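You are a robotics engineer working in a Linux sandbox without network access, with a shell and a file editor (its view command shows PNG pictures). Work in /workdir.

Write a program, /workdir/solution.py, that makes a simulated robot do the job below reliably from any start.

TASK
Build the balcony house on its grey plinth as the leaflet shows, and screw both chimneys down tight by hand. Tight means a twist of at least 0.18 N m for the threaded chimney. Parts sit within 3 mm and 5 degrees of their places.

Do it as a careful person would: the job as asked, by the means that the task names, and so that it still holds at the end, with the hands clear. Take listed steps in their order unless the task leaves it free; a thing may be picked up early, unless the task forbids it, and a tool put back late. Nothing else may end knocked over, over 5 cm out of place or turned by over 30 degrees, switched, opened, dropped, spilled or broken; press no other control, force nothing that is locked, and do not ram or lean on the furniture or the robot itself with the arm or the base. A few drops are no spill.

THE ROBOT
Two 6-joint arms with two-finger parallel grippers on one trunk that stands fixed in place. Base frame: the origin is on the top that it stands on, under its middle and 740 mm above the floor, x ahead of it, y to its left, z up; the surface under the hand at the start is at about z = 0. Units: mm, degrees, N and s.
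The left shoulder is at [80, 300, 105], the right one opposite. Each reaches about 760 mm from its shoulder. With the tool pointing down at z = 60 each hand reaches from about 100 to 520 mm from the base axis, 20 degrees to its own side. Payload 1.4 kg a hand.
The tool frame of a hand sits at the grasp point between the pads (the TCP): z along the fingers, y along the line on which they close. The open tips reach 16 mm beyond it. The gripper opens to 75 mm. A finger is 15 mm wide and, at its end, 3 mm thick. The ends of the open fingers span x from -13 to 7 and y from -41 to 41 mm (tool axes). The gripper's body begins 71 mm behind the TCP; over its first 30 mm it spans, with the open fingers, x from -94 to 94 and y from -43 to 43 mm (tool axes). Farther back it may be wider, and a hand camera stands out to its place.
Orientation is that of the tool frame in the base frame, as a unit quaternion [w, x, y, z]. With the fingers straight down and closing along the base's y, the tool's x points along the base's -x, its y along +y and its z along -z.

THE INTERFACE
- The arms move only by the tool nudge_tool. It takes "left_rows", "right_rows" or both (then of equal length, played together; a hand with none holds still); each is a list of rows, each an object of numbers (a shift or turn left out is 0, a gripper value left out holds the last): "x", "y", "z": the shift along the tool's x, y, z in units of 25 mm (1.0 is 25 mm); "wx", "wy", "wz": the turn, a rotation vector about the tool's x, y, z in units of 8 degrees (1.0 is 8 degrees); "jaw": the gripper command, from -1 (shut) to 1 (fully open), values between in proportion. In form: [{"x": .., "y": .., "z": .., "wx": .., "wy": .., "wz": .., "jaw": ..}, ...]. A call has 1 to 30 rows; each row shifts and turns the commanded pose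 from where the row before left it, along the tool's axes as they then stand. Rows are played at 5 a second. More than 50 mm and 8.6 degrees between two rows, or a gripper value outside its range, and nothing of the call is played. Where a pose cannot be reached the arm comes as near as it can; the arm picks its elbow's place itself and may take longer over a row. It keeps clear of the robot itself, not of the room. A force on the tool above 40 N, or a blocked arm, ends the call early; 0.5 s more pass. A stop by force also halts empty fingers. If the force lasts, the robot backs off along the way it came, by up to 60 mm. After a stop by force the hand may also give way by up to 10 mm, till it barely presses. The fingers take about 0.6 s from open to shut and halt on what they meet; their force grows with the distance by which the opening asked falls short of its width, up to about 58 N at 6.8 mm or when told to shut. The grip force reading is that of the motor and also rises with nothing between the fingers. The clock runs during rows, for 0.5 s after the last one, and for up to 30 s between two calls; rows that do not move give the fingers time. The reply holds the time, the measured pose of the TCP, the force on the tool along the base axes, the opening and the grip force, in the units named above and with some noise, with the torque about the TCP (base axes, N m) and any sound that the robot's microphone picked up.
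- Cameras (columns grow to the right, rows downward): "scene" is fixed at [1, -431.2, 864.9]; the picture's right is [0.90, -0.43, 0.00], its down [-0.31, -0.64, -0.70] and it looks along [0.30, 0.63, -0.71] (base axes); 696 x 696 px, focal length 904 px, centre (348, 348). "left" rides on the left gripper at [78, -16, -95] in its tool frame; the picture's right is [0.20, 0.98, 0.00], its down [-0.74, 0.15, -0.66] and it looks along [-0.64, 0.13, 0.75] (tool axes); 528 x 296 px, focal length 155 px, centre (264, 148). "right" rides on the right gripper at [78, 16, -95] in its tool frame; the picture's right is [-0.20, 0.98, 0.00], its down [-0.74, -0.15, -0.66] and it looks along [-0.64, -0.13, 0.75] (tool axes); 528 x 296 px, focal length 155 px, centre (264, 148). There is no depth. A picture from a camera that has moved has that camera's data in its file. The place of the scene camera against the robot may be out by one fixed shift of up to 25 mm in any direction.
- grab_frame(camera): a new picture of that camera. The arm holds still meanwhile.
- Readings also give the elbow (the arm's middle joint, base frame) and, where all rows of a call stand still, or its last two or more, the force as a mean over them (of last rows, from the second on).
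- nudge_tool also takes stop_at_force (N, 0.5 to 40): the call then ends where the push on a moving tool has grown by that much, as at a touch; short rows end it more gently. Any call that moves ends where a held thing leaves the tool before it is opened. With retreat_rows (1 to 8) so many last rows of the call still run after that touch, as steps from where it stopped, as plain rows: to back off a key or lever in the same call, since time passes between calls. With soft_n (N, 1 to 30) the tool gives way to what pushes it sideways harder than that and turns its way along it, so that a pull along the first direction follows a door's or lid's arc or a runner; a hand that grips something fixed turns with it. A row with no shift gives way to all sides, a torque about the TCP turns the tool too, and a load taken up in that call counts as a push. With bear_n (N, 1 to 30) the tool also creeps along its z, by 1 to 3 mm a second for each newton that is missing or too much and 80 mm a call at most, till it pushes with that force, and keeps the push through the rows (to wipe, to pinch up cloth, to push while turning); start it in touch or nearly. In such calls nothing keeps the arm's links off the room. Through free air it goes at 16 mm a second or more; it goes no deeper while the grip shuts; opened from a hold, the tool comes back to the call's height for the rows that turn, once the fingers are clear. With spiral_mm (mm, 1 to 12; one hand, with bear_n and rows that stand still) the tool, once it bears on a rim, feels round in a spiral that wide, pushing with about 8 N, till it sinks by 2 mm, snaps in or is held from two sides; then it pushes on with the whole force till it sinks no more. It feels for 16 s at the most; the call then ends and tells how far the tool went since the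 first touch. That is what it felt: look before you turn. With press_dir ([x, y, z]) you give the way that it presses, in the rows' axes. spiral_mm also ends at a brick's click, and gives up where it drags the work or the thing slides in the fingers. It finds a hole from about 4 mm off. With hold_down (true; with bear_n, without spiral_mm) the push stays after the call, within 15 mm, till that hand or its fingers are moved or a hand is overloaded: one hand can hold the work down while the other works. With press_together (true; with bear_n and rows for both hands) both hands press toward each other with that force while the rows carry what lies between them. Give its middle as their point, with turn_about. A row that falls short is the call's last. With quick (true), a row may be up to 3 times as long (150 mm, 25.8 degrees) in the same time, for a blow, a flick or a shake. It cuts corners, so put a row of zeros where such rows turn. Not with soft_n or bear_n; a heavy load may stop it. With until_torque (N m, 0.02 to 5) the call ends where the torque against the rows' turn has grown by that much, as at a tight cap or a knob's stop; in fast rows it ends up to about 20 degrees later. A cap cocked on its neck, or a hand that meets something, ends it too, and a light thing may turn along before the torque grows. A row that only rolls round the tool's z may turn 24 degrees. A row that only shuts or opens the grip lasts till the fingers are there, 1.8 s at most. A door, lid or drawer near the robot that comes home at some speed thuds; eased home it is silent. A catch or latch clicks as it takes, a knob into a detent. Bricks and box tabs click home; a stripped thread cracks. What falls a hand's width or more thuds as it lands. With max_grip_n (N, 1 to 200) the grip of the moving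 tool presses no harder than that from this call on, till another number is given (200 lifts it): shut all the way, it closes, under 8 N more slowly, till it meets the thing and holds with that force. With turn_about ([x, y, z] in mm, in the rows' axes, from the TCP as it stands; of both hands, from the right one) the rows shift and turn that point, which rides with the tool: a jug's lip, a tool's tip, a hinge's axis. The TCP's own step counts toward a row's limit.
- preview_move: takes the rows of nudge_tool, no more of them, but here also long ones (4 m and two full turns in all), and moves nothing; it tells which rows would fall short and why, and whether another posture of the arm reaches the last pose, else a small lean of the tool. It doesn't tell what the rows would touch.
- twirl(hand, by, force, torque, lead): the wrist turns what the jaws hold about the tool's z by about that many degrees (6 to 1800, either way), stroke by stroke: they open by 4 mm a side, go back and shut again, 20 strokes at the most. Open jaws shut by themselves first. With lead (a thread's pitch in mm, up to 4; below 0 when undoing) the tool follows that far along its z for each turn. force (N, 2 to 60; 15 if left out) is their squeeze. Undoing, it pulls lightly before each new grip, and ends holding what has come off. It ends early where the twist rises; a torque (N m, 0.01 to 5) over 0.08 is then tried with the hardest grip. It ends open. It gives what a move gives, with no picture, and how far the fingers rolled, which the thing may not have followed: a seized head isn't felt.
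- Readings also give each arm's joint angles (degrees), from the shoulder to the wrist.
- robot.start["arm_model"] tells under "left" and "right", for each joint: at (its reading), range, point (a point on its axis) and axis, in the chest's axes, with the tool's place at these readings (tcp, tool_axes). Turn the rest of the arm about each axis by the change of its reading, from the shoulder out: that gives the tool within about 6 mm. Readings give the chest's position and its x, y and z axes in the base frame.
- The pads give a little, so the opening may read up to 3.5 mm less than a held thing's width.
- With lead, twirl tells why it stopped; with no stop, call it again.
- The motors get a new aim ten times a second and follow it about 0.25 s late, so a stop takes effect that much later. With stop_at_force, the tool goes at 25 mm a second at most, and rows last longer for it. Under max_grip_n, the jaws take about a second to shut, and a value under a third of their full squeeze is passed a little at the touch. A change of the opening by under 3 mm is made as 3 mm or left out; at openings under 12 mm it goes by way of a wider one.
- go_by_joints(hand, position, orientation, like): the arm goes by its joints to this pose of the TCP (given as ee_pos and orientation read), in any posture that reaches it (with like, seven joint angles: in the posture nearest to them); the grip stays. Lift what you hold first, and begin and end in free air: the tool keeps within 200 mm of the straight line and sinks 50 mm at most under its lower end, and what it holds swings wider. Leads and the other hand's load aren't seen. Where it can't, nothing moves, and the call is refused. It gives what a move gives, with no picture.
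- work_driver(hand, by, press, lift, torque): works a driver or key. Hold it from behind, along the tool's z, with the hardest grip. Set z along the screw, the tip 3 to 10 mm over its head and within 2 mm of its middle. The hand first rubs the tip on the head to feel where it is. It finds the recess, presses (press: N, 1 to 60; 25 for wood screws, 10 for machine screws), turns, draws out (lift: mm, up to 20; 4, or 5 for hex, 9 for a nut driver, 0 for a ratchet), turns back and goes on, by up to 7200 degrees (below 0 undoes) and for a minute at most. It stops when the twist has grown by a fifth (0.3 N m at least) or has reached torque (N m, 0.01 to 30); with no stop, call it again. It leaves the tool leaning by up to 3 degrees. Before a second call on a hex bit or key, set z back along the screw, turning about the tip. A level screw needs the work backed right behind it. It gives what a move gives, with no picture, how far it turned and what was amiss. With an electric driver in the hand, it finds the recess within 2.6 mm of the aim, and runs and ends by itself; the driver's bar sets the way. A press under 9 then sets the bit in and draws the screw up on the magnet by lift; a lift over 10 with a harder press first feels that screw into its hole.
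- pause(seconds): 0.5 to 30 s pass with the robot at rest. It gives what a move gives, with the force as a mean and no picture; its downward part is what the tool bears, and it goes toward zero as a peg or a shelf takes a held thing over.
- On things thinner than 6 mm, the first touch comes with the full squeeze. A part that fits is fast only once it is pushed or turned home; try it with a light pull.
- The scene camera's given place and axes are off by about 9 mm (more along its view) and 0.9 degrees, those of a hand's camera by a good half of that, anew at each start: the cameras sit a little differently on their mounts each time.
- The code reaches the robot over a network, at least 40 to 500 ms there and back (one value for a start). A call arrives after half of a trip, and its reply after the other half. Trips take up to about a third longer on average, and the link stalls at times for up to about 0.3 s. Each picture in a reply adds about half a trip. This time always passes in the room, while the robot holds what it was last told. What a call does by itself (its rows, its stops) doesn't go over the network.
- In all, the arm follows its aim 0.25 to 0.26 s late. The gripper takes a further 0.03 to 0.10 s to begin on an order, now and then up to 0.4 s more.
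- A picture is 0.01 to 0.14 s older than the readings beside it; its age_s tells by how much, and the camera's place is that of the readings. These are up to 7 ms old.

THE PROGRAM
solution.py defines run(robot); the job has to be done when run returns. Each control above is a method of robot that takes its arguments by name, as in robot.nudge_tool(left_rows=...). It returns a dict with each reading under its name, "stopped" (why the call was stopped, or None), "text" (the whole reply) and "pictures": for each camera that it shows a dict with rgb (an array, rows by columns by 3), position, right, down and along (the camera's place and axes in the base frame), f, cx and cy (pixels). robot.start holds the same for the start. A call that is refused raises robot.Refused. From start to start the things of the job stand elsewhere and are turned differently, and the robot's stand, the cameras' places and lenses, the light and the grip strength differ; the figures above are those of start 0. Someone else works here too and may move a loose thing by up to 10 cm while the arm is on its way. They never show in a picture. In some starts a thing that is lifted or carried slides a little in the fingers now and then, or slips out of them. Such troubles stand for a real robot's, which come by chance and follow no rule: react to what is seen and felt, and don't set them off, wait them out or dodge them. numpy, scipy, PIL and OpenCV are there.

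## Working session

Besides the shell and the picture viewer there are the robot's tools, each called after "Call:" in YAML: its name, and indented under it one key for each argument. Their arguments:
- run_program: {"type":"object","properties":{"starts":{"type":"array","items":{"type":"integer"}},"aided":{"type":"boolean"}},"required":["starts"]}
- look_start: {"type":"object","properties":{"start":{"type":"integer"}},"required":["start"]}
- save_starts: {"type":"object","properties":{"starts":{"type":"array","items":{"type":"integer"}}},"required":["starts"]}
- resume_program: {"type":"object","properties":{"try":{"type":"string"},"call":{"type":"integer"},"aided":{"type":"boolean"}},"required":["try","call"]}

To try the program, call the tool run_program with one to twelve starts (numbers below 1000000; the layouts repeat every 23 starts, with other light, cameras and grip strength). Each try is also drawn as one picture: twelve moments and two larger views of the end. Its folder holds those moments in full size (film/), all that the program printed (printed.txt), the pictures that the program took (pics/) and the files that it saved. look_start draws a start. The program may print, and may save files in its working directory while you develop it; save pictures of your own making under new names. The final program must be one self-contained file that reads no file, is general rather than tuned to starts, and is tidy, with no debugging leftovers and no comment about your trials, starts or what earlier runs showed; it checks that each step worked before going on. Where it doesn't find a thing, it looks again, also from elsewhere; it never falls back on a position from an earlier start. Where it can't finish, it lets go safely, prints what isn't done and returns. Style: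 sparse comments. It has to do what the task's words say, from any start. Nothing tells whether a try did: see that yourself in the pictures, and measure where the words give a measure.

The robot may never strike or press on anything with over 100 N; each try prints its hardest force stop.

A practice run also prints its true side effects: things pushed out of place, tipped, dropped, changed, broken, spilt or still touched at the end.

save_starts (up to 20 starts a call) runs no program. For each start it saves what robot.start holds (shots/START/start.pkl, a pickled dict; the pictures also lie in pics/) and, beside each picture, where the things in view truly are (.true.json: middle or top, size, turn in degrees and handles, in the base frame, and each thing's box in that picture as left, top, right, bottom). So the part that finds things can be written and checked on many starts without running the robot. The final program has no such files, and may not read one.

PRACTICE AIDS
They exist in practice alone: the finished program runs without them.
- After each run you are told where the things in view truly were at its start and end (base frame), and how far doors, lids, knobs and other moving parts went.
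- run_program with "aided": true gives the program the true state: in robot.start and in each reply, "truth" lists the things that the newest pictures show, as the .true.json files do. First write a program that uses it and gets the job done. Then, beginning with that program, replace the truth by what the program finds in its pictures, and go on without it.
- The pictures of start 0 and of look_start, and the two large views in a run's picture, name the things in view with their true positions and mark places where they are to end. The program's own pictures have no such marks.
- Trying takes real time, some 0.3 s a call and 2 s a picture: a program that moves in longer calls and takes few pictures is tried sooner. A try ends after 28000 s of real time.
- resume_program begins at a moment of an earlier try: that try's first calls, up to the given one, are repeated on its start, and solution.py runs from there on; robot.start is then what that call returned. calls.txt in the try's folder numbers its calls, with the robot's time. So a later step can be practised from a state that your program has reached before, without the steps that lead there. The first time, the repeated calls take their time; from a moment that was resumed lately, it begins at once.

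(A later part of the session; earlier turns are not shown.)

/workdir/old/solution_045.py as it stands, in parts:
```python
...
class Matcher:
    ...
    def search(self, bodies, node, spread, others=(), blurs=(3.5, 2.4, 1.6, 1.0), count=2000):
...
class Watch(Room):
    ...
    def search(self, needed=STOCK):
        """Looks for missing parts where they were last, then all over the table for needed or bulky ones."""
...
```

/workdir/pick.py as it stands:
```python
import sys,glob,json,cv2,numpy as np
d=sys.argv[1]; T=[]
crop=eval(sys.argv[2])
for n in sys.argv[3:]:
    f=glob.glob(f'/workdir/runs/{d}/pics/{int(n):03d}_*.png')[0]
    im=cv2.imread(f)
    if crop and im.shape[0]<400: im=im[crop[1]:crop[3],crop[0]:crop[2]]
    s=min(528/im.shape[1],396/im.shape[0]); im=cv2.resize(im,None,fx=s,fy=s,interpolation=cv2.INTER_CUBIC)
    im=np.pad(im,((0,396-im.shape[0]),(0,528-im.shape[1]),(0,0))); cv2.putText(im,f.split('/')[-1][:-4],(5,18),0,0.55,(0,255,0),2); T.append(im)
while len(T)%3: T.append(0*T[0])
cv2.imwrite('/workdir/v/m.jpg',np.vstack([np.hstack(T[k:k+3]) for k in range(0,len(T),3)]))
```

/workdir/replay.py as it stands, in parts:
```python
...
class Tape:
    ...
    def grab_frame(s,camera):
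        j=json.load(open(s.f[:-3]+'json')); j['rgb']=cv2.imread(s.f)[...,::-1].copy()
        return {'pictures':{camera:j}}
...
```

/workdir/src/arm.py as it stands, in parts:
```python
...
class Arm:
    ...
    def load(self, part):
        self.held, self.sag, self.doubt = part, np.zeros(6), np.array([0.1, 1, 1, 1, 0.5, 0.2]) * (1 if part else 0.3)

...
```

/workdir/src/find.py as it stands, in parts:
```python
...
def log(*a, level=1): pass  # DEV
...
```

View /workdir/v/m.jpg

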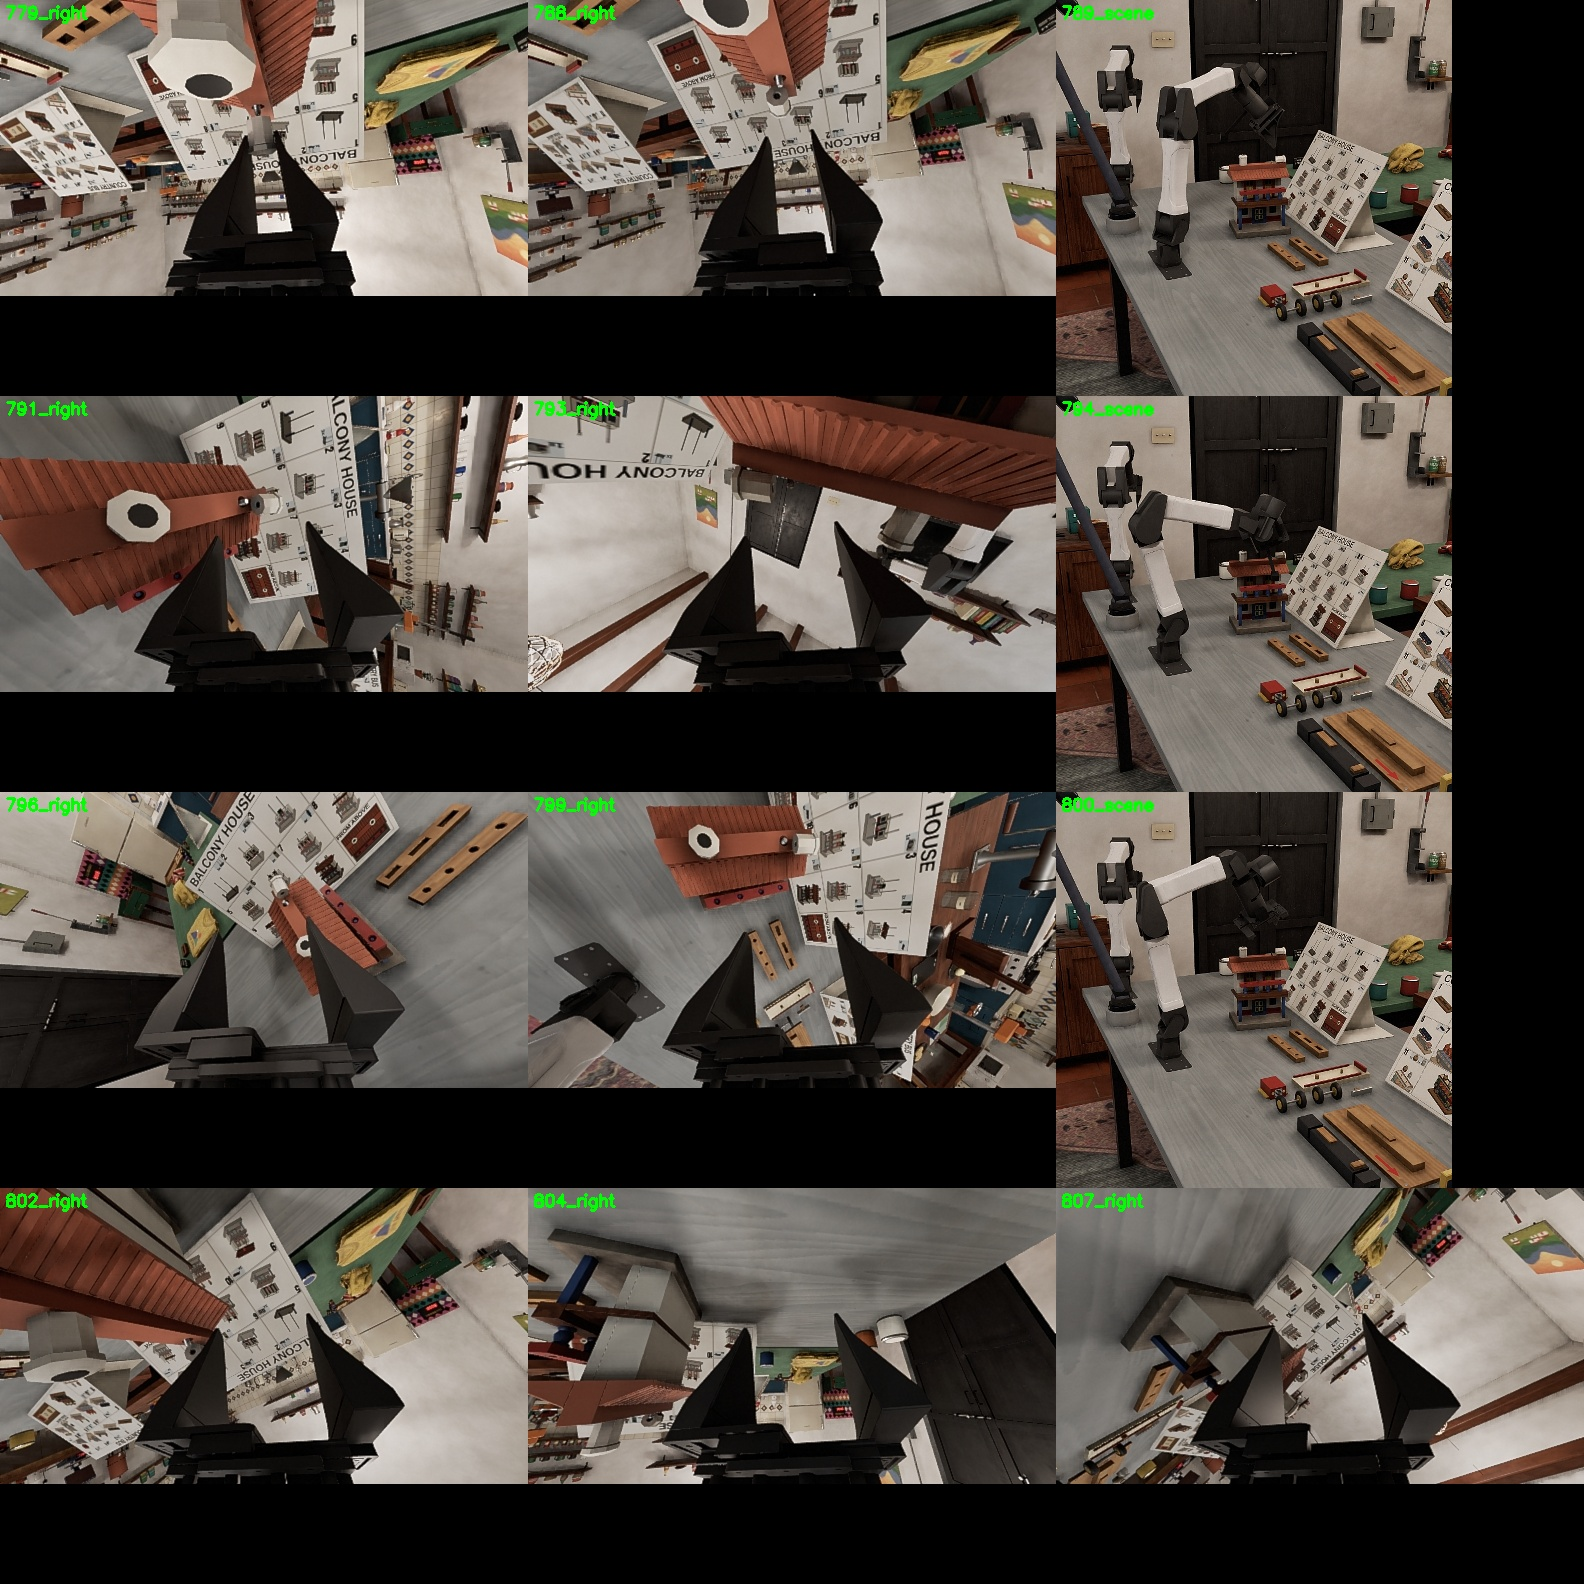

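```bash
cd /workdir; sed -n 741,756p runs/045_start214/calls.txt | cut -c1-260; cat tl.py; python tl.py 045_start214 770 790 2>&1 | tail -20; python pick.py 045_start214 "(190,70,340,190)" 768 773 775 778 779 787; cat dev.py | head -120
```

```text
741 1208.9 s grab_frame
742 1209.5 s grab_frame
743 1211.7 s nudge_tool
744 1212.1 s grab_frame
745 1212.7 s grab_frame
746 1213.2 s grab_frame
747 1215.1 s nudge_tool
748 1216.2 s nudge_tool
749 1217.9 s nudge_tool
750 1219.0 s nudge_tool
751 1220.2 s nudge_tool
752 1221.5 s nudge_tool
753 1221.9 s grab_frame
754 1222.5 s grab_frame
755 1223.1 s grab_frame
756 1227.5 s nudge_tool
import sys,glob,json,numpy as np
sys.path.insert(0,'src')
from kin import *
np.set_printoptions(precision=0,suppress=True,linewidth=200)
d='runs/'+sys.argv[1]; a,b=int(sys.argv[2]),int(sys.argv[3])
calls=[l.split() for l in open(d+'/calls.txt')]
grabs=[(int(l[0]),float(l[1])) for l in calls if 'grab_frame' in l]
pics=sorted((f for f in glob.glob(d+'/pics/*.png') if not f.split('/')[-1].startswith('000_')),key=lambda f:int(f.split('/')[-1].split('_')[0]))
for (n,t),f in zip(grabs,pics):
    if a<=n<=b and 'scene' not in f:
        j=json.load(open(f[:-3]+'json')); s=1 if 'left' in f else -1
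        R=np.array([j['right'],j['down'],j['along']]).T; M=np.array([[0.2*s,.98,0],[-.74,.15*s,-.66],[-.64,.13*s,.75]]).T
        Rt=R@M.T; p=np.array(j['position'])-Rt@[78,-16*s,-95]
        print(n,t,f.split('/')[-1],p,'lean %.0f'%np.degrees(np.arccos(-Rt[2,2].clip(-1,1))),end=' | ')
770 1261.3 804_right.png [252.  39. 152.] lean 27 | 772 1264.7 806_right.png [285.  -9. 189.] lean 61 | 773 1265.3 807_right.png [285.  -9. 189.] lean 61 | 775 1272.4 809_right.png [ 416. -318.  156.] lean 43 | 776 1273.0 810_right.png [ 416. -318.  156.] lean 43 | 779 1281.8 813_right.png [377. -32. 127.] lean 44 | 784 1307.8 818_right.png [ 446. -191.  313.] lean 68 | 786 1311.8 820_right.png [ 464. -142.  291.] lean 63 | 787 1312.4 821_right.png [ 464. -142.  291.] lean 63 | 789 1317.7 823_right.png [ 468. -156.  298.] lean 59 | 790 1318.3 824_right.png [ 468. -156.  298.] lean 59 | import pickle, time, json, sys, io, traceback
cv2.setNumThreads(1)
np.set_printoptions(precision=2, suppress=True, linewidth=220, legacy='1.25')
sys.path.insert(0, '/workdir')
from vw import overlay, mont
NAME={'house plinth':'plinth','ground storey':'ground storey','upper storey':'upper storey','balcony floor':'floor','tiled roof':'roof','handrail':'handrail','baluster':'baluster','threaded chimney':'chimney','house door':'door','balcony shutter':'shutter'}
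import ctypes; TRIM = ctypes.CDLL(None).malloc_trim
class Enough(BaseException): pass
class Proxy:
    def __init__(s, robot): s.r = robot; s.n = 0; s.start = robot.start; s.Refused = robot.Refused; s.clock = 0; s.truth = None
    def __getattr__(s, name):
        def call(**k):
            if os.path.exists('/workdir/STOP') or os.path.exists('STOP'): raise Enough('stop file')
            TRIM(0)
            out = getattr(s.r, name)(**k); s.n += 1; s.clock = out.get('clock', s.clock); s.truth = out.get('truth', s.truth)
            TRUTH.append((s.n, [(NAME[t['name']], t['centre'], t['yaw']) for t in s.truth or [] if t['name'] in NAME]))
            if out.get('stopped'): log('STOPPED', out['stopped'])
            for line in out.get('text', '').splitlines():
                if not line.startswith(('clock', 'left_', 'right_', 'chest', 'stopped', 'stops so far')) and 'joints allow' not in line and name != 'grab_frame': log('HEARD', line[:200])
            return out
        return call
PROXY = None; TRUTH = []
def log(*a, level=1):
    a = [round(float(x), 2) if isinstance(x, (float, np.floating)) else np.array(x, float) if isinstance(x, tuple) else x for x in a]
    with open('log.txt', 'a') as f: print(f'[{PROXY.n} {PROXY.clock:.0f}s cpu{time.process_time():.0f}]' if level == 1 else '    ', *a, file=f)
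def snap(tag, views, outlines=()):
    mont([overlay(v, outlines, size=(520, 400)) for v in views], 3, f's_{PROXY.n:04d}_{tag.replace(" ", "")}.jpg')
class Saver(pickle.Pickler):
    def persistent_id(s, o):
        if isinstance(o, Proxy): return 'PROXY'
        if isinstance(o, type) and globals().get(o.__name__) is o: return o.__name__
        if isinstance(o, Shape):
            for k, v in SHAPES.items():
                if v is o: return 'shape:' + k
class Loader(pickle.Unpickler):
    def persistent_load(s, k): return SHAPES[k[6:]] if k.startswith('shape:') else globals()[k]
def save(o, name):
    with open(name, 'wb') as f: Saver(f).dump(o)
def checkpoint(job):
    job.dev_shots = None; save(job, f'ck_{PROXY.n}.pkl')
def versus_truth(job):
    out = []
    for p in job.parts:
        c = [t for t in PROXY.truth or [] if NAME.get(t['name']) == p.name]
        if c:
            t = min(c, key=lambda t: norm(p.middle - t['centre'])); d = p.middle - t['centre']
            out.append(f"{p.name[:3]} {d[0]:.0f},{d[1]:.0f},{d[2]:.0f}" + (f"/{wrap(heading(p.world[:, 0]) - t['yaw'], 360 / SYMMETRY.get(p.name, 1)):.0f}" if p.name != 'baluster' else ''))
    log('vs truth', ' | '.join(out))
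def relative_truth(job, part, step):
    tr = PROXY.truth or []
    pl = [t for t in tr if t['name'] == 'house plinth']; c = [t for t in tr if NAME.get(t['name']) == part.name]
    if pl and c:
        t = min(c, key=lambda t: norm(part.middle - t['centre'])); P = shift(np.subtract(pl[0]['centre'], (0, 0, 106))) @ rz(pl[0]['yaw'])
        seat = apply(inv(job.plinth.world) @ job.seat(step), part.shape.middle)
        log('   TRUE rel', apply(inv(P), t['centre']) - seat, wrap(t['yaw'] - pl[0]['yaw']), 'tilt', t.get('tilt'), 'est', apply(inv(job.plinth.world), part.middle) - seat, rotvec((inv(job.plinth.world) @ part.world)[:3, :3]) if part.name not in SYMMETRY else '', 'plinth', pl[0]['centre'], pl[0]['yaw'])
MOVES = []
def record(arm, n): MOVES.append((PROXY.n, arm.hand, n, getattr(arm, 'wanted', arm.q), arm.q, arm.aim, arm.sag, arm.force, arm.held.name if arm.held else None))
def keep_views(job, views):
    if len([f for f in os.listdir('.') if f.startswith('views_')]) < 8: save((job, views, PROXY.truth), f'views_{PROXY.n}.pkl')
def final_truth(job):
    seen = {}
    for t in PROXY.truth or []: seen[t['name'], tuple(t['centre'])] = t
    pl = [t for t in seen.values() if t['name'] == 'house plinth'][0]
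    P = shift(np.subtract(pl['centre'], (0, 0, 106))) @ rz(pl['yaw'])
    log('FINAL', ' | '.join(f"{NAME[t['name']][:3]} {np.round(apply(inv(P), t['centre']), 1)} {wrap(t['yaw'] - pl['yaw']):.0f} t{t.get('tilt')}" for t in seen.values() if t['name'] in NAME))
CFG = json.load(open('/workdir/cfg.json'))
START = os.getcwd().split('start')[-1]
LUCK = np.random.default_rng([CFG.get('seed', 0), int(START) if START.isdigit() else 0])
_haul, _advance = Job.haul, Job.advance
def haul(self, arm, tool, droop=0.0):
    name = arm.held.name; self.dev_drops = getattr(self, 'dev_drops', [])
    if self.dev_drops.count(name) < CFG.get('inject', {}).get(START, []).count(name[:3]) and self.leg.final:
        self.dev_drops.append(name)
        path = self.low_route(arm, tool, droop); k = min(len(path) - 2, int(len(path) * LUCK.uniform(0.4, 1.4)))
        arm.play(path[:k]); log('INJECT', name, k, len(path), arm.held.middle)
        arm.play(path[k:k + 2], arm.width + 12); arm.jaws(0)
        raise Setback('injected drop')
    _haul(self, arm, tool, droop)
def advance(self, step):
    if STEPS.index(step) >= CFG.get('steps', 99) or PROXY.clock > CFG.get('clock', 1e9): raise Enough('enough')
    if CFG.get('noscrew') and START in CFG['noscrew'] and step in self.fitted: return self.tight.add(step)
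    self.dev_shoves = getattr(self, 'dev_shoves', [])
    if START in CFG.get('shove', []) and step.name in getattr(self, 'dev_drops', []) and step.name not in self.dev_shoves:
        c = [p for p in self.loose() if p.name == step.name]
        if c: self.dev_shoves.append(step.name); self.shove_next = True; raise Stuck(c[-1])
    _advance(self, step)
Job.haul, Job.advance = haul, advance
def run(robot):
    global PROXY
    PROXY = Proxy(robot)
    try:
        if robot.start.get('clock', 1) > 0:
            f = open('/workdir/resume.txt').read().split(); PROXY.n = int(f[1])
            job = Loader(open(f'/workdir/runs/{f[0]}/ck_{f[1]}.pkl', 'rb')).load()
            job.amiss = set()
            if CFG.get('recover'): job.recover(job.undone()[0])
            if CFG.get('confirm'): job.confirm(list(job.fitted)[-1])
        else:
            job = Job(PROXY)
        job.build()
        job.finish()
        if PROXY.truth and not job.undone(): final_truth(job)
    except (Exception, Enough): log(traceback.format_exc())
    pickle.dump(MOVES, open('moves.pkl', 'wb')); pickle.dump(TRUTH, open('truth.pkl', 'wb'))
```

View /workdir/v/m.jpg

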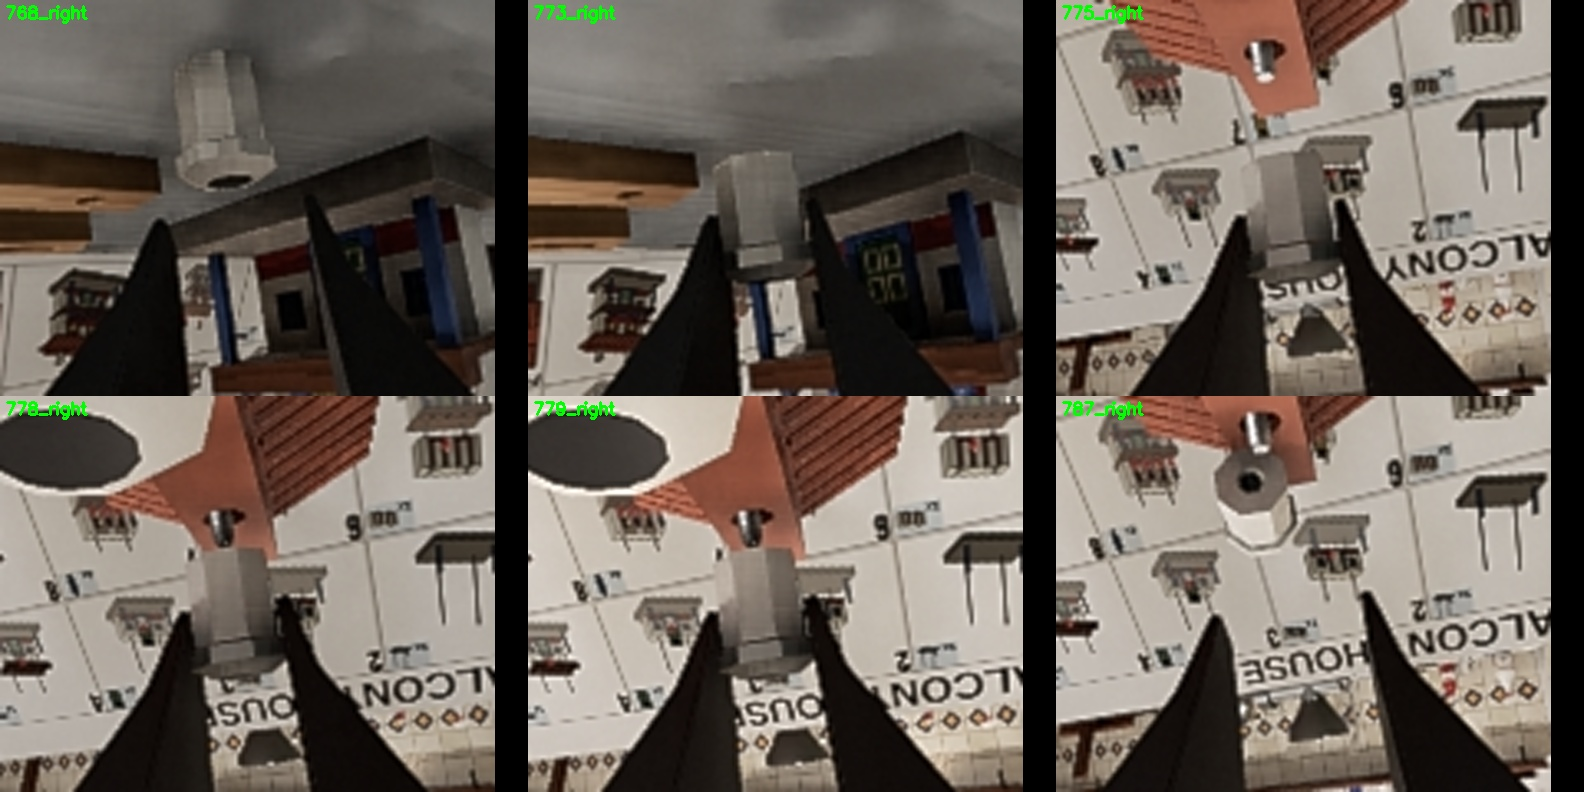

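```bash
cd /workdir; cat > solution.py <<'E'
def show(tag, r):
    print(tag, r["clock"], r["right_ee_pos"], r["right_force"], r["right_gripper_width"])
    for t in r.get("truth", []):
        if t["name"] in ("threaded chimney", "house plinth"):
            print("  ", t["name"], t["centre"], t["yaw"], t.get("tilt"), t.get("size"))
def run(robot):
    show("start", robot.start)
    robot.grab_frame(camera="right")
    robot.grab_frame(camera="scene")
    show("rest", robot.pause(seconds=0.5))
E
cat feelstats.py | head -30; grep -n "chimney" src/plan.py src/find.py | head -30
```

```text
import glob,re,numpy as np,collections,sys
num=r'-?\d+\.?\d*(?:e-?\d+)?'
R=collections.defaultdict(list)
for f in sorted(sum([glob.glob(f'runs/{r}*/log.txt') for r in sys.argv[1:]],[])):
    L=open(f).read().splitlines(); name=None
    for i,l in enumerate(L):
        m=re.search(r'\] LEG (.*?) (left|right) ',l)
        if m: name=m[1]; k=0
        if 'TRUE rel' in l or '] hold ' in l and 'TRUE' not in ''.join(L[i:i+4]):
            nx=[x for x in L[i+1:i+3] if '] lower' in x][:1]
            if nx and 'lower' not in L[i-1]:
                v=[float(x) for x in re.findall(num,nx[0].split('] lower')[1])]
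                t=[float(x) for x in re.findall(num,l.split('TRUE rel')[-1])]
                e=[float(x) for x in re.findall(num,l.split('est')[-1])]
                R[name].append((v[3],f[5:-8],k,t[2]-e[2],v[-1])); k+=1
for n,r in R.items():
    s=np.array([x[0] for x in r]); print(n,len(s),np.percentile(s,[0,5,25,50,75,95,100]).round(1),'repeats',sum(x[2]>0 for x in r),'true-est z',np.percentile([x[3] for x in r],[0,5,50,95,100]).round(1))
print([(x[1],x[2],x[0],round(x[3],1),x[4]) for x in R['chimney'] if x[0]>7 or x[2]])
src/plan.py:47:    "chimney": [((0, 0, 20), 1, 24.2, 0)],
src/plan.py:63:    "chimney": spots([0], [0], [13], 1, 22.5, 2) + spots((-2, 2), [0], [15], 2, 30, 5),
src/plan.py:66:TIPPED = {"handrail": [(rx(40), rx(0))], "roof": [(rx(42), rx(0))], "chimney": [(rx(102), rx(85.2))],
src/plan.py:79:         *[Step("chimney", "plinth", (45 * k, 28, 204.5), 7.5, 0) for k in BOTH]]
src/plan.py:195:                awkward = abs(lean - TURNING_LEAN) / 5 if name == "chimney" else abs(lean) / 30
src/plan.py:204:    turns = rz(np.arange(0, 360, 15)) if name == "chimney" and ways != SQUARELY else twins(name)
src/find.py:6:         "leaflet": 2, "upper storey": 1, "ground storey": 1, "handrail": 1, "baluster": 4, "chimney": 2}
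src/find.py:9:            "chimney": 8, "baluster": 24}
src/find.py:18:           "roof": [rx(221.5), rx(180), ry(90)], "handrail": [rx(90)], "chimney": [rx(85.2), rx(180)]}
```

Call:
resume_program:
  try: "045_start214"
  call: 749
  aided: true

```text
start 214: the program ran to its end; ended at 1221 s after 3 calls; force stops 0; side effects: house chimney1 is still touched; picture: runs/046_start214/film.png
truly, at the start (base frame, mm): house plinth middle [378.0, -181.0, 106.0], turned 27.0 degrees; ground storey middle [237.0, 196.0, 35.0], turned 60.0 degrees; balcony floor middle [318.0, 7.0, 9.0], turned -90.0 degrees; upper storey middle [497.0, 75.0, 36.0], turned -177.0 degrees; tiled roof middle [379.0, 269.0, 18.0], turned 86.0 degrees; house door middle [430.0, -405.0, 38.0], turned -90.0 degrees; balcony shutter middle [430.0, -347.0, 38.0], turned -90.0 degrees; balcony shutter middle [430.0, -463.0, 38.0], turned -90.0 degrees; baluster middle [481.0, -514.0, 20.0], turned -62.0 degrees; baluster middle [225.0, -283.0, 20.0], turned -136.0 degrees; baluster middle [473.0, -359.0, 20.0], turned -126.0 degrees; baluster middle [556.0, -498.0, 20.0], turned 82.0 degrees; handrail middle [162.0, -131.0, 6.0], turned -78.0 degrees; threaded chimney middle [239.0, -149.0, 15.0], turned -106.0 degrees; threaded chimney middle [284.0, -338.0, 15.0], turned -21.0 degrees; lacquer tin middle [490.0, 345.0, 31.0], turned -90.0 degrees
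truly, at the end (base frame, mm): house plinth middle [386.0, -181.0, 106.0], turned -11.0 degrees; ground storey middle [392.0, -154.0, 55.0], turned -11.0 degrees; balcony floor middle [388.0, -176.0, 99.0], turned -10.0 degrees; upper storey middle [391.0, -154.0, 133.0], turned -10.0 degrees; tiled roof middle [392.0, -154.0, 187.0], turned -11.0 degrees; house door middle [388.0, -168.0, 57.0], turned -11.0 degrees; balcony shutter middle [360.0, -164.0, 133.0], turned -10.0 degrees; balcony shutter middle [418.0, -174.0, 133.0], turned -10.0 degrees; baluster middle [399.0, -215.0, 118.0], turned -28.0 degrees; baluster middle [328.0, -204.0, 118.0], turned 171.0 degrees; baluster middle [363.0, -210.0, 118.0], turned -104.0 degrees; baluster middle [434.0, -222.0, 118.0], turned 101.0 degrees; handrail middle [382.0, -213.0, 135.0], turned 171.0 degrees; threaded chimney middle [347.0, -145.0, 220.0], turned -99.0 degrees; threaded chimney middle [436.0, -162.0, 226.0], turned -78.0 degrees; leaflet middle [611.0, -237.0, 133.0], turned -94.0 degrees
start 1217.9 [431.0, -160.1, 239.1] [-0.4, -0.5, 3.6] 22.9
   house plinth [386.0, -181.0, 106.0] -11.0 0 [170.0, 120.0, 212.0]
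   threaded chimney [347.0, -145.0, 220.0] -99.0 0 [26.0, 26.0, 30.0]
   threaded chimney [436.0, -162.0, 226.0] -78.0 1 [26.0, 26.0, 30.0]
rest 1220.4 [431.0, -160.1, 239.1] [-0.3, -1.1, 1.4] 22.9
   house plinth [386.0, -181.0, 106.0] -11.0 0 [170.0, 120.0, 212.0]
   threaded chimney [347.0, -145.0, 220.0] -99.0 0 [26.0, 26.0, 30.0]
   threaded chimney [436.0, -162.0, 226.0] -78.0 1 [26.0, 26.0, 30.0]
```

```bash
cd /workdir; cp solution.py probe_state.py; cp old/solution_045.py solution.py; ls runs | tail -3
```

```text
045_start222
045_start223
046_start214
```

```bash
cd /workdir; cmp solution.py old/solution_045.py && echo restored; cat > feel3.py <<'E'
import glob,re,numpy as np,sys,pickle
num=r'-?\d+\.?\d*(?:e-?\d+)?'
R=[]
for f in sorted(sum([glob.glob(f'runs/{r}_*/log.txt') for r in sys.argv[1:]],[])):
    L=open(f).read().splitlines(); name=None
    try: T=dict(pickle.load(open(f[:-7]+'truth.pkl','rb')))
    except Exception: continue
    for i,l in enumerate(L):
        m=re.search(r'\] LEG (.*?) (left|right) (\S+)',l)
        if m: name=m[1]; final=m[3]=='final'; k=0
        if name=='chimney' and final and '] lower -2.5' in l:
            n=int(l[1:].split()[0]); v=[float(x) for x in re.findall(num,l.split('] lower')[1])]
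            z=max(t[1][2] for t in T[n] if t[0]=='chimney')
            z2=[max([t[1][2] for t in T.get(n+j,[]) if t[0]=='chimney'] or [0]) for j in (1,2,3)]
            R.append((v[3],z,z2,f[5:-8],n,k,v[-1])); k+=1
import collections
for z in sorted({r[1] for r in R}):
    s=np.array([r[0] for r in R if r[1]==z]); print(z,len(s),np.percentile(s,[0,5,25,50,75,95,100]).round(2))
for r in R:
    if r[1]>=225 and r[0]<8.6 or r[1]<225 and r[0]>7.7: print(r)
E
python feel3.py 035 036 038 042 044; cat src/arm.py
```

```text
restored
224.0 112 [5.84 6.2  6.48 6.71 6.92 7.26 7.72]
226.0 36 [7.64 8.29 8.57 8.89 9.01 9.21 9.33]
227.0 18 [ 8.58  8.95  9.35  9.59  9.75 10.19 10.56]
228.0 24 [ 9.73  9.75  9.91 10.26 10.59 10.87 10.95]
(8.26, 226.0, [226.0, 224.0, 224.0], '035_start132', 597, 0, 2.8)
(8.45, 226.0, [237.0, 233.0, 233.0], '036_start137', 564, 0, 3.3)
(8.46, 226.0, [235.0, 234.0, 234.0], '036_start139', 778, 0, 2.3)
(8.56, 226.0, [237.0, 234.0, 234.0], '036_start145', 577, 1, 4.1)
(8.4, 226.0, [237.0, 233.0, 233.0], '038_start142', 936, 0, 2.1)
(8.39, 226.0, [235.0, 234.0, 234.0], '038_start142', 947, 1, 4.3)
(8.58, 226.0, [236.0, 233.0, 233.0], '038_start142', 957, 2, 3.4)
(7.72, 224.0, [224.0, 224.0, 224.0], '042_start177', 745, 0, 2.8)
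(8.58, 227.0, [237.0, 232.0, 232.0], '044_start191', 598, 1, 2.6)
(8.3, 226.0, [237.0, 233.0, 233.0], '044_start191', 608, 2, 3.3)
(8.37, 226.0, [233.0, 236.0, 236.0], '044_start191', 622, 4, 0.5)
(7.64, 226.0, [226.0, 224.0, 224.0], '044_start191', 649, 7, 3.1)
from find import *

# ---------------------------------------------------------------- the arms

# True less read: joint zeros, sag per N m, the camera's mount, the foot's place, joint 1's play.
ERROR_MEAN = np.r_[np.zeros(6), 0, 0.04, 0.05, 0.3, 0.85, 0, np.zeros(6), 0, 0, 0, 0, -1, 0, 0.15]
ERROR_SPREAD = np.r_[1, 1, 1, 2.5, 2.5, 2.5, 0.01, 0.03, 0.07, 0.12, 0.3, 0.01,
                     4, 4, 4, 0.6, 0.6, 0.6, 10, 4, 4, 0.4, 0.5, 0.1, 0.04]
FRICTION_BAND = np.array([0.24, 0.48, 0.58, 0.42, 0.38, 0.42])
FULLY_OPEN = 75.0
REST_FOLDED, REST_STRETCHED = 290.0, 380.0


class Setback(Exception):
    """A step did not work out; the job goes on from what is seen next."""


def in_range(q):
    return np.clip(q, LOW + 1, HIGH - 1.2)


class Arm:
    """One arm. Its poses are true ones, converted to and from readings by an error model."""

    def __init__(self, robot, hand):
        self.robot, self.hand, self.foot, self.rest_reach = robot, hand, foot(hand), REST_FOLDED
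        self.error, self.node = ERROR_MEAN.copy(), Node(np.eye(4))
        self.expected, self.certainty = ERROR_MEAN.copy(), np.diag(ERROR_SPREAD ** -2)
        self.swing, self.q, self.held, self.other, self.balks = 0.0, None, None, None, []
        self.note(robot.start)
        self.aim, self.sag, self.doubt = self.q, np.zeros(6), np.ones(6)
        self.given_mount = inv(fk(hand, self.q)) @ camera_pose(robot.start["pictures"][hand])

    def model(self, q, swing=0.0, error=None):
        e = self.error if error is None else error
        q = q + e[:6] + e[6:12] * gravity_moments(self.hand, q)
        q[..., 0] -= e[24] * swing
        return self.stand(e) @ np.array(frames(self.hand, q))

    def stand(self, error):
        return shift(self.foot) @ untwist(error[18:24]) @ shift(-self.foot)

    def mount(self, error=None):
        return self.given_mount @ untwist((self.error if error is None else error)[12:18])

    def joints(self, T):
        q = ik(self.hand, inv(self.stand(self.error)) @ T) - self.error[:6]
        q[..., 0] += self.error[24] * self.swing
        return q - self.error[6:12] * gravity_moments(self.hand, q)

    @property
    def tool(self):
        return self.node.T

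    def bodies(self):
        links = self.model(self.q)
        return [Node(links[k], shape=shape) for k, shape in LIMB_SHAPES.items()] + [
            Node(self.tool, shape=hand_shape(round(self.width), 2.5))]

    def note_pose(self, reading):
        q = ik(self.hand, reading)
        if self.q is not None:
            self.swing = float(np.clip(self.swing + (q[0] - self.q[0]) / 0.15, -1, 1))
        self.q = q
        self.node.T = self.model(q, self.swing)[-1]

    def note(self, reply):
        self.width = float(reply[self.hand + "_gripper_width"])
        self.squeeze = float(reply[self.hand + "_grip_force"])
        self.torque, self.stop = np.array(reply[self.hand + "_wrist_torque"]), reply.get("stopped")
        reading = shift(reply[self.hand + "_ee_pos"])
        reading[:3, :3] = Rotation.from_quat(np.roll(reply[self.hand + "_orientation"], -1)).as_matrix()
        self.note_pose(reading)
        self.reply, self.force = reply, np.array(reply[self.hand + "_force"])  # DEV

    def send(self, rows, **options):
        """Plays rows; tells whether they were cut short. A stop ends both arms' aims where they stand."""
        for k in range(0, len(rows), 30):
            reply = self.robot.nudge_tool(**{self.hand + "_rows": rows[k:k + 30]}, **options)
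            self.note(reply)
            record(self, len(rows))  # DEV
            if reply["stopped"]:
                self.other.note(reply)
                self.other.aim = self.other.q
            if reply["stopped"] or "out of reach" in reply["text"]:
                self.aim = self.q
                if self.held and "left the tool" in str(reply["stopped"]):
                    raise Setback(f"the {self.held.name} slipped out of the fingers")
                return True
        return False

    def play(self, path, opening=None, touching=False, slack=2.0, **options):
        """Runs through joint readings, aiming beyond them by what friction and weight hold back."""
        path = np.r_[[self.q], in_range(path)]
        lead = (self.aim - self.q - self.sag).clip(-slack * FRICTION_BAND, slack * FRICTION_BAND)
        aims, run = [fk(self.hand, self.aim)], np.zeros(6)
        for before, q in zip(path, path[1:]):
            way, run = np.sign(q - before), (run + q - before).clip(-0.8, 0.8)
            share = abs(q - before) / np.where(way * lead < FRICTION_BAND, 0.25, 1.5)
            lead = lead + (way * FRICTION_BAND - lead) * np.minimum(share, 1)
            self.aim = q + self.sag + lead
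            aim = fk(self.hand, self.aim)
            distance, angle = apart(aims[-1], aim)
            aims += list(straight(aims[-1], aim, 45)[1:]) if distance > 48 or angle > 8.4 else [aim]
        steps = twist(inv(np.array(aims[:-1])) @ np.array(aims[1:])) / (25, 25, 25, 8, 8, 8)
        rows = [dict(zip(("x", "y", "z", "wx", "wy", "wz"), step)) for step in steps.tolist()]
        if opening is not None:
            rows[0]["jaw"] = self.jaw_value(opening)
        self.wanted = path[-1]  # DEV
        stopped = self.send(rows, **options)
        lag = path[-1] - self.q
        if not stopped and not touching and abs(lag).max() < (3.5 if self.held else 2):
            gain = (abs(run) > 0.7) * self.doubt / (self.doubt + 1)
            self.sag, self.doubt = (self.sag + gain * lag).clip(-2.2, 2.2), self.doubt * (1 - gain) + 0.03
        return stopped

    def balk(self, goal):
        self.balks.append(goal)
        raise Setback(f"the {self.hand} arm " + (f"was stopped: {self.stop}" if self.stop else "fell short of its aim"))

    def follow(self, path, opening=None):
        """Plays a path through free air, where a miss at its end shows that the aim is out of step."""
        if self.play(path, opening) or abs(in_range(path[-1]) - path[-1]).max() > 6:
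            self.balk(path[-1])
        end = in_range(path[-1])
        distance, angle = apart(*fk(self.hand, np.array([self.q, end])))
        astray = abs(self.q - end).max() > 6
        if astray or not self.held and (distance > 13 or angle > 2.8):
            log("aim reset", distance, angle)  # DEV
            self.aim = self.aim + self.q - end
        if astray:
            self.balk(end)

    @staticmethod
    def jaw_value(opening):
        return float(np.clip(2 * opening / FULLY_OPEN - 1, -1, 1))

    def jaws(self, opening):
        self.send([{"jaw": self.jaw_value(opening)}])

    def load(self, part):
        self.held, self.sag, self.doubt = part, np.zeros(6), np.array([0.1, 1, 1, 1, 0.5, 0.2]) * (1 if part else 0.3)

    def ease(self):
        self.play([self.q], slack=0)

    def line(self, T, step=20.0, **options):
        return self.play(self.joints(straight(self.tool, T, step)[1:]), **options)

    def settle(self, T, within=0.7, step=20.0):
        """Goes straight to a pose and works off what friction and load leave over."""
        goal, beyond = T, np.zeros(3)
        for again in range(10):
            stopped = self.line(shift(beyond) @ goal, step)
            miss, within = (T - self.tool)[:3, 3], within + 0.6 * (again > 3)
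            miss[2] -= miss[2].clip(-1.5, 1.5)
            askew = apart(self.tool, T)[1] > 0.6 + within / 2
            if stopped or norm(miss) > 14 or norm(miss * (1, 1, 0.7)) < within and not askew:
                break
            goal = T if askew else shift(miss) @ self.tool
            beyond = (beyond + 0.6 * miss * (abs(miss) > 2.5) * bool(again)).clip(-4, (4, 4, 8))
        if stopped or norm(miss) > 5:
            self.balk(self.joints(T))
```

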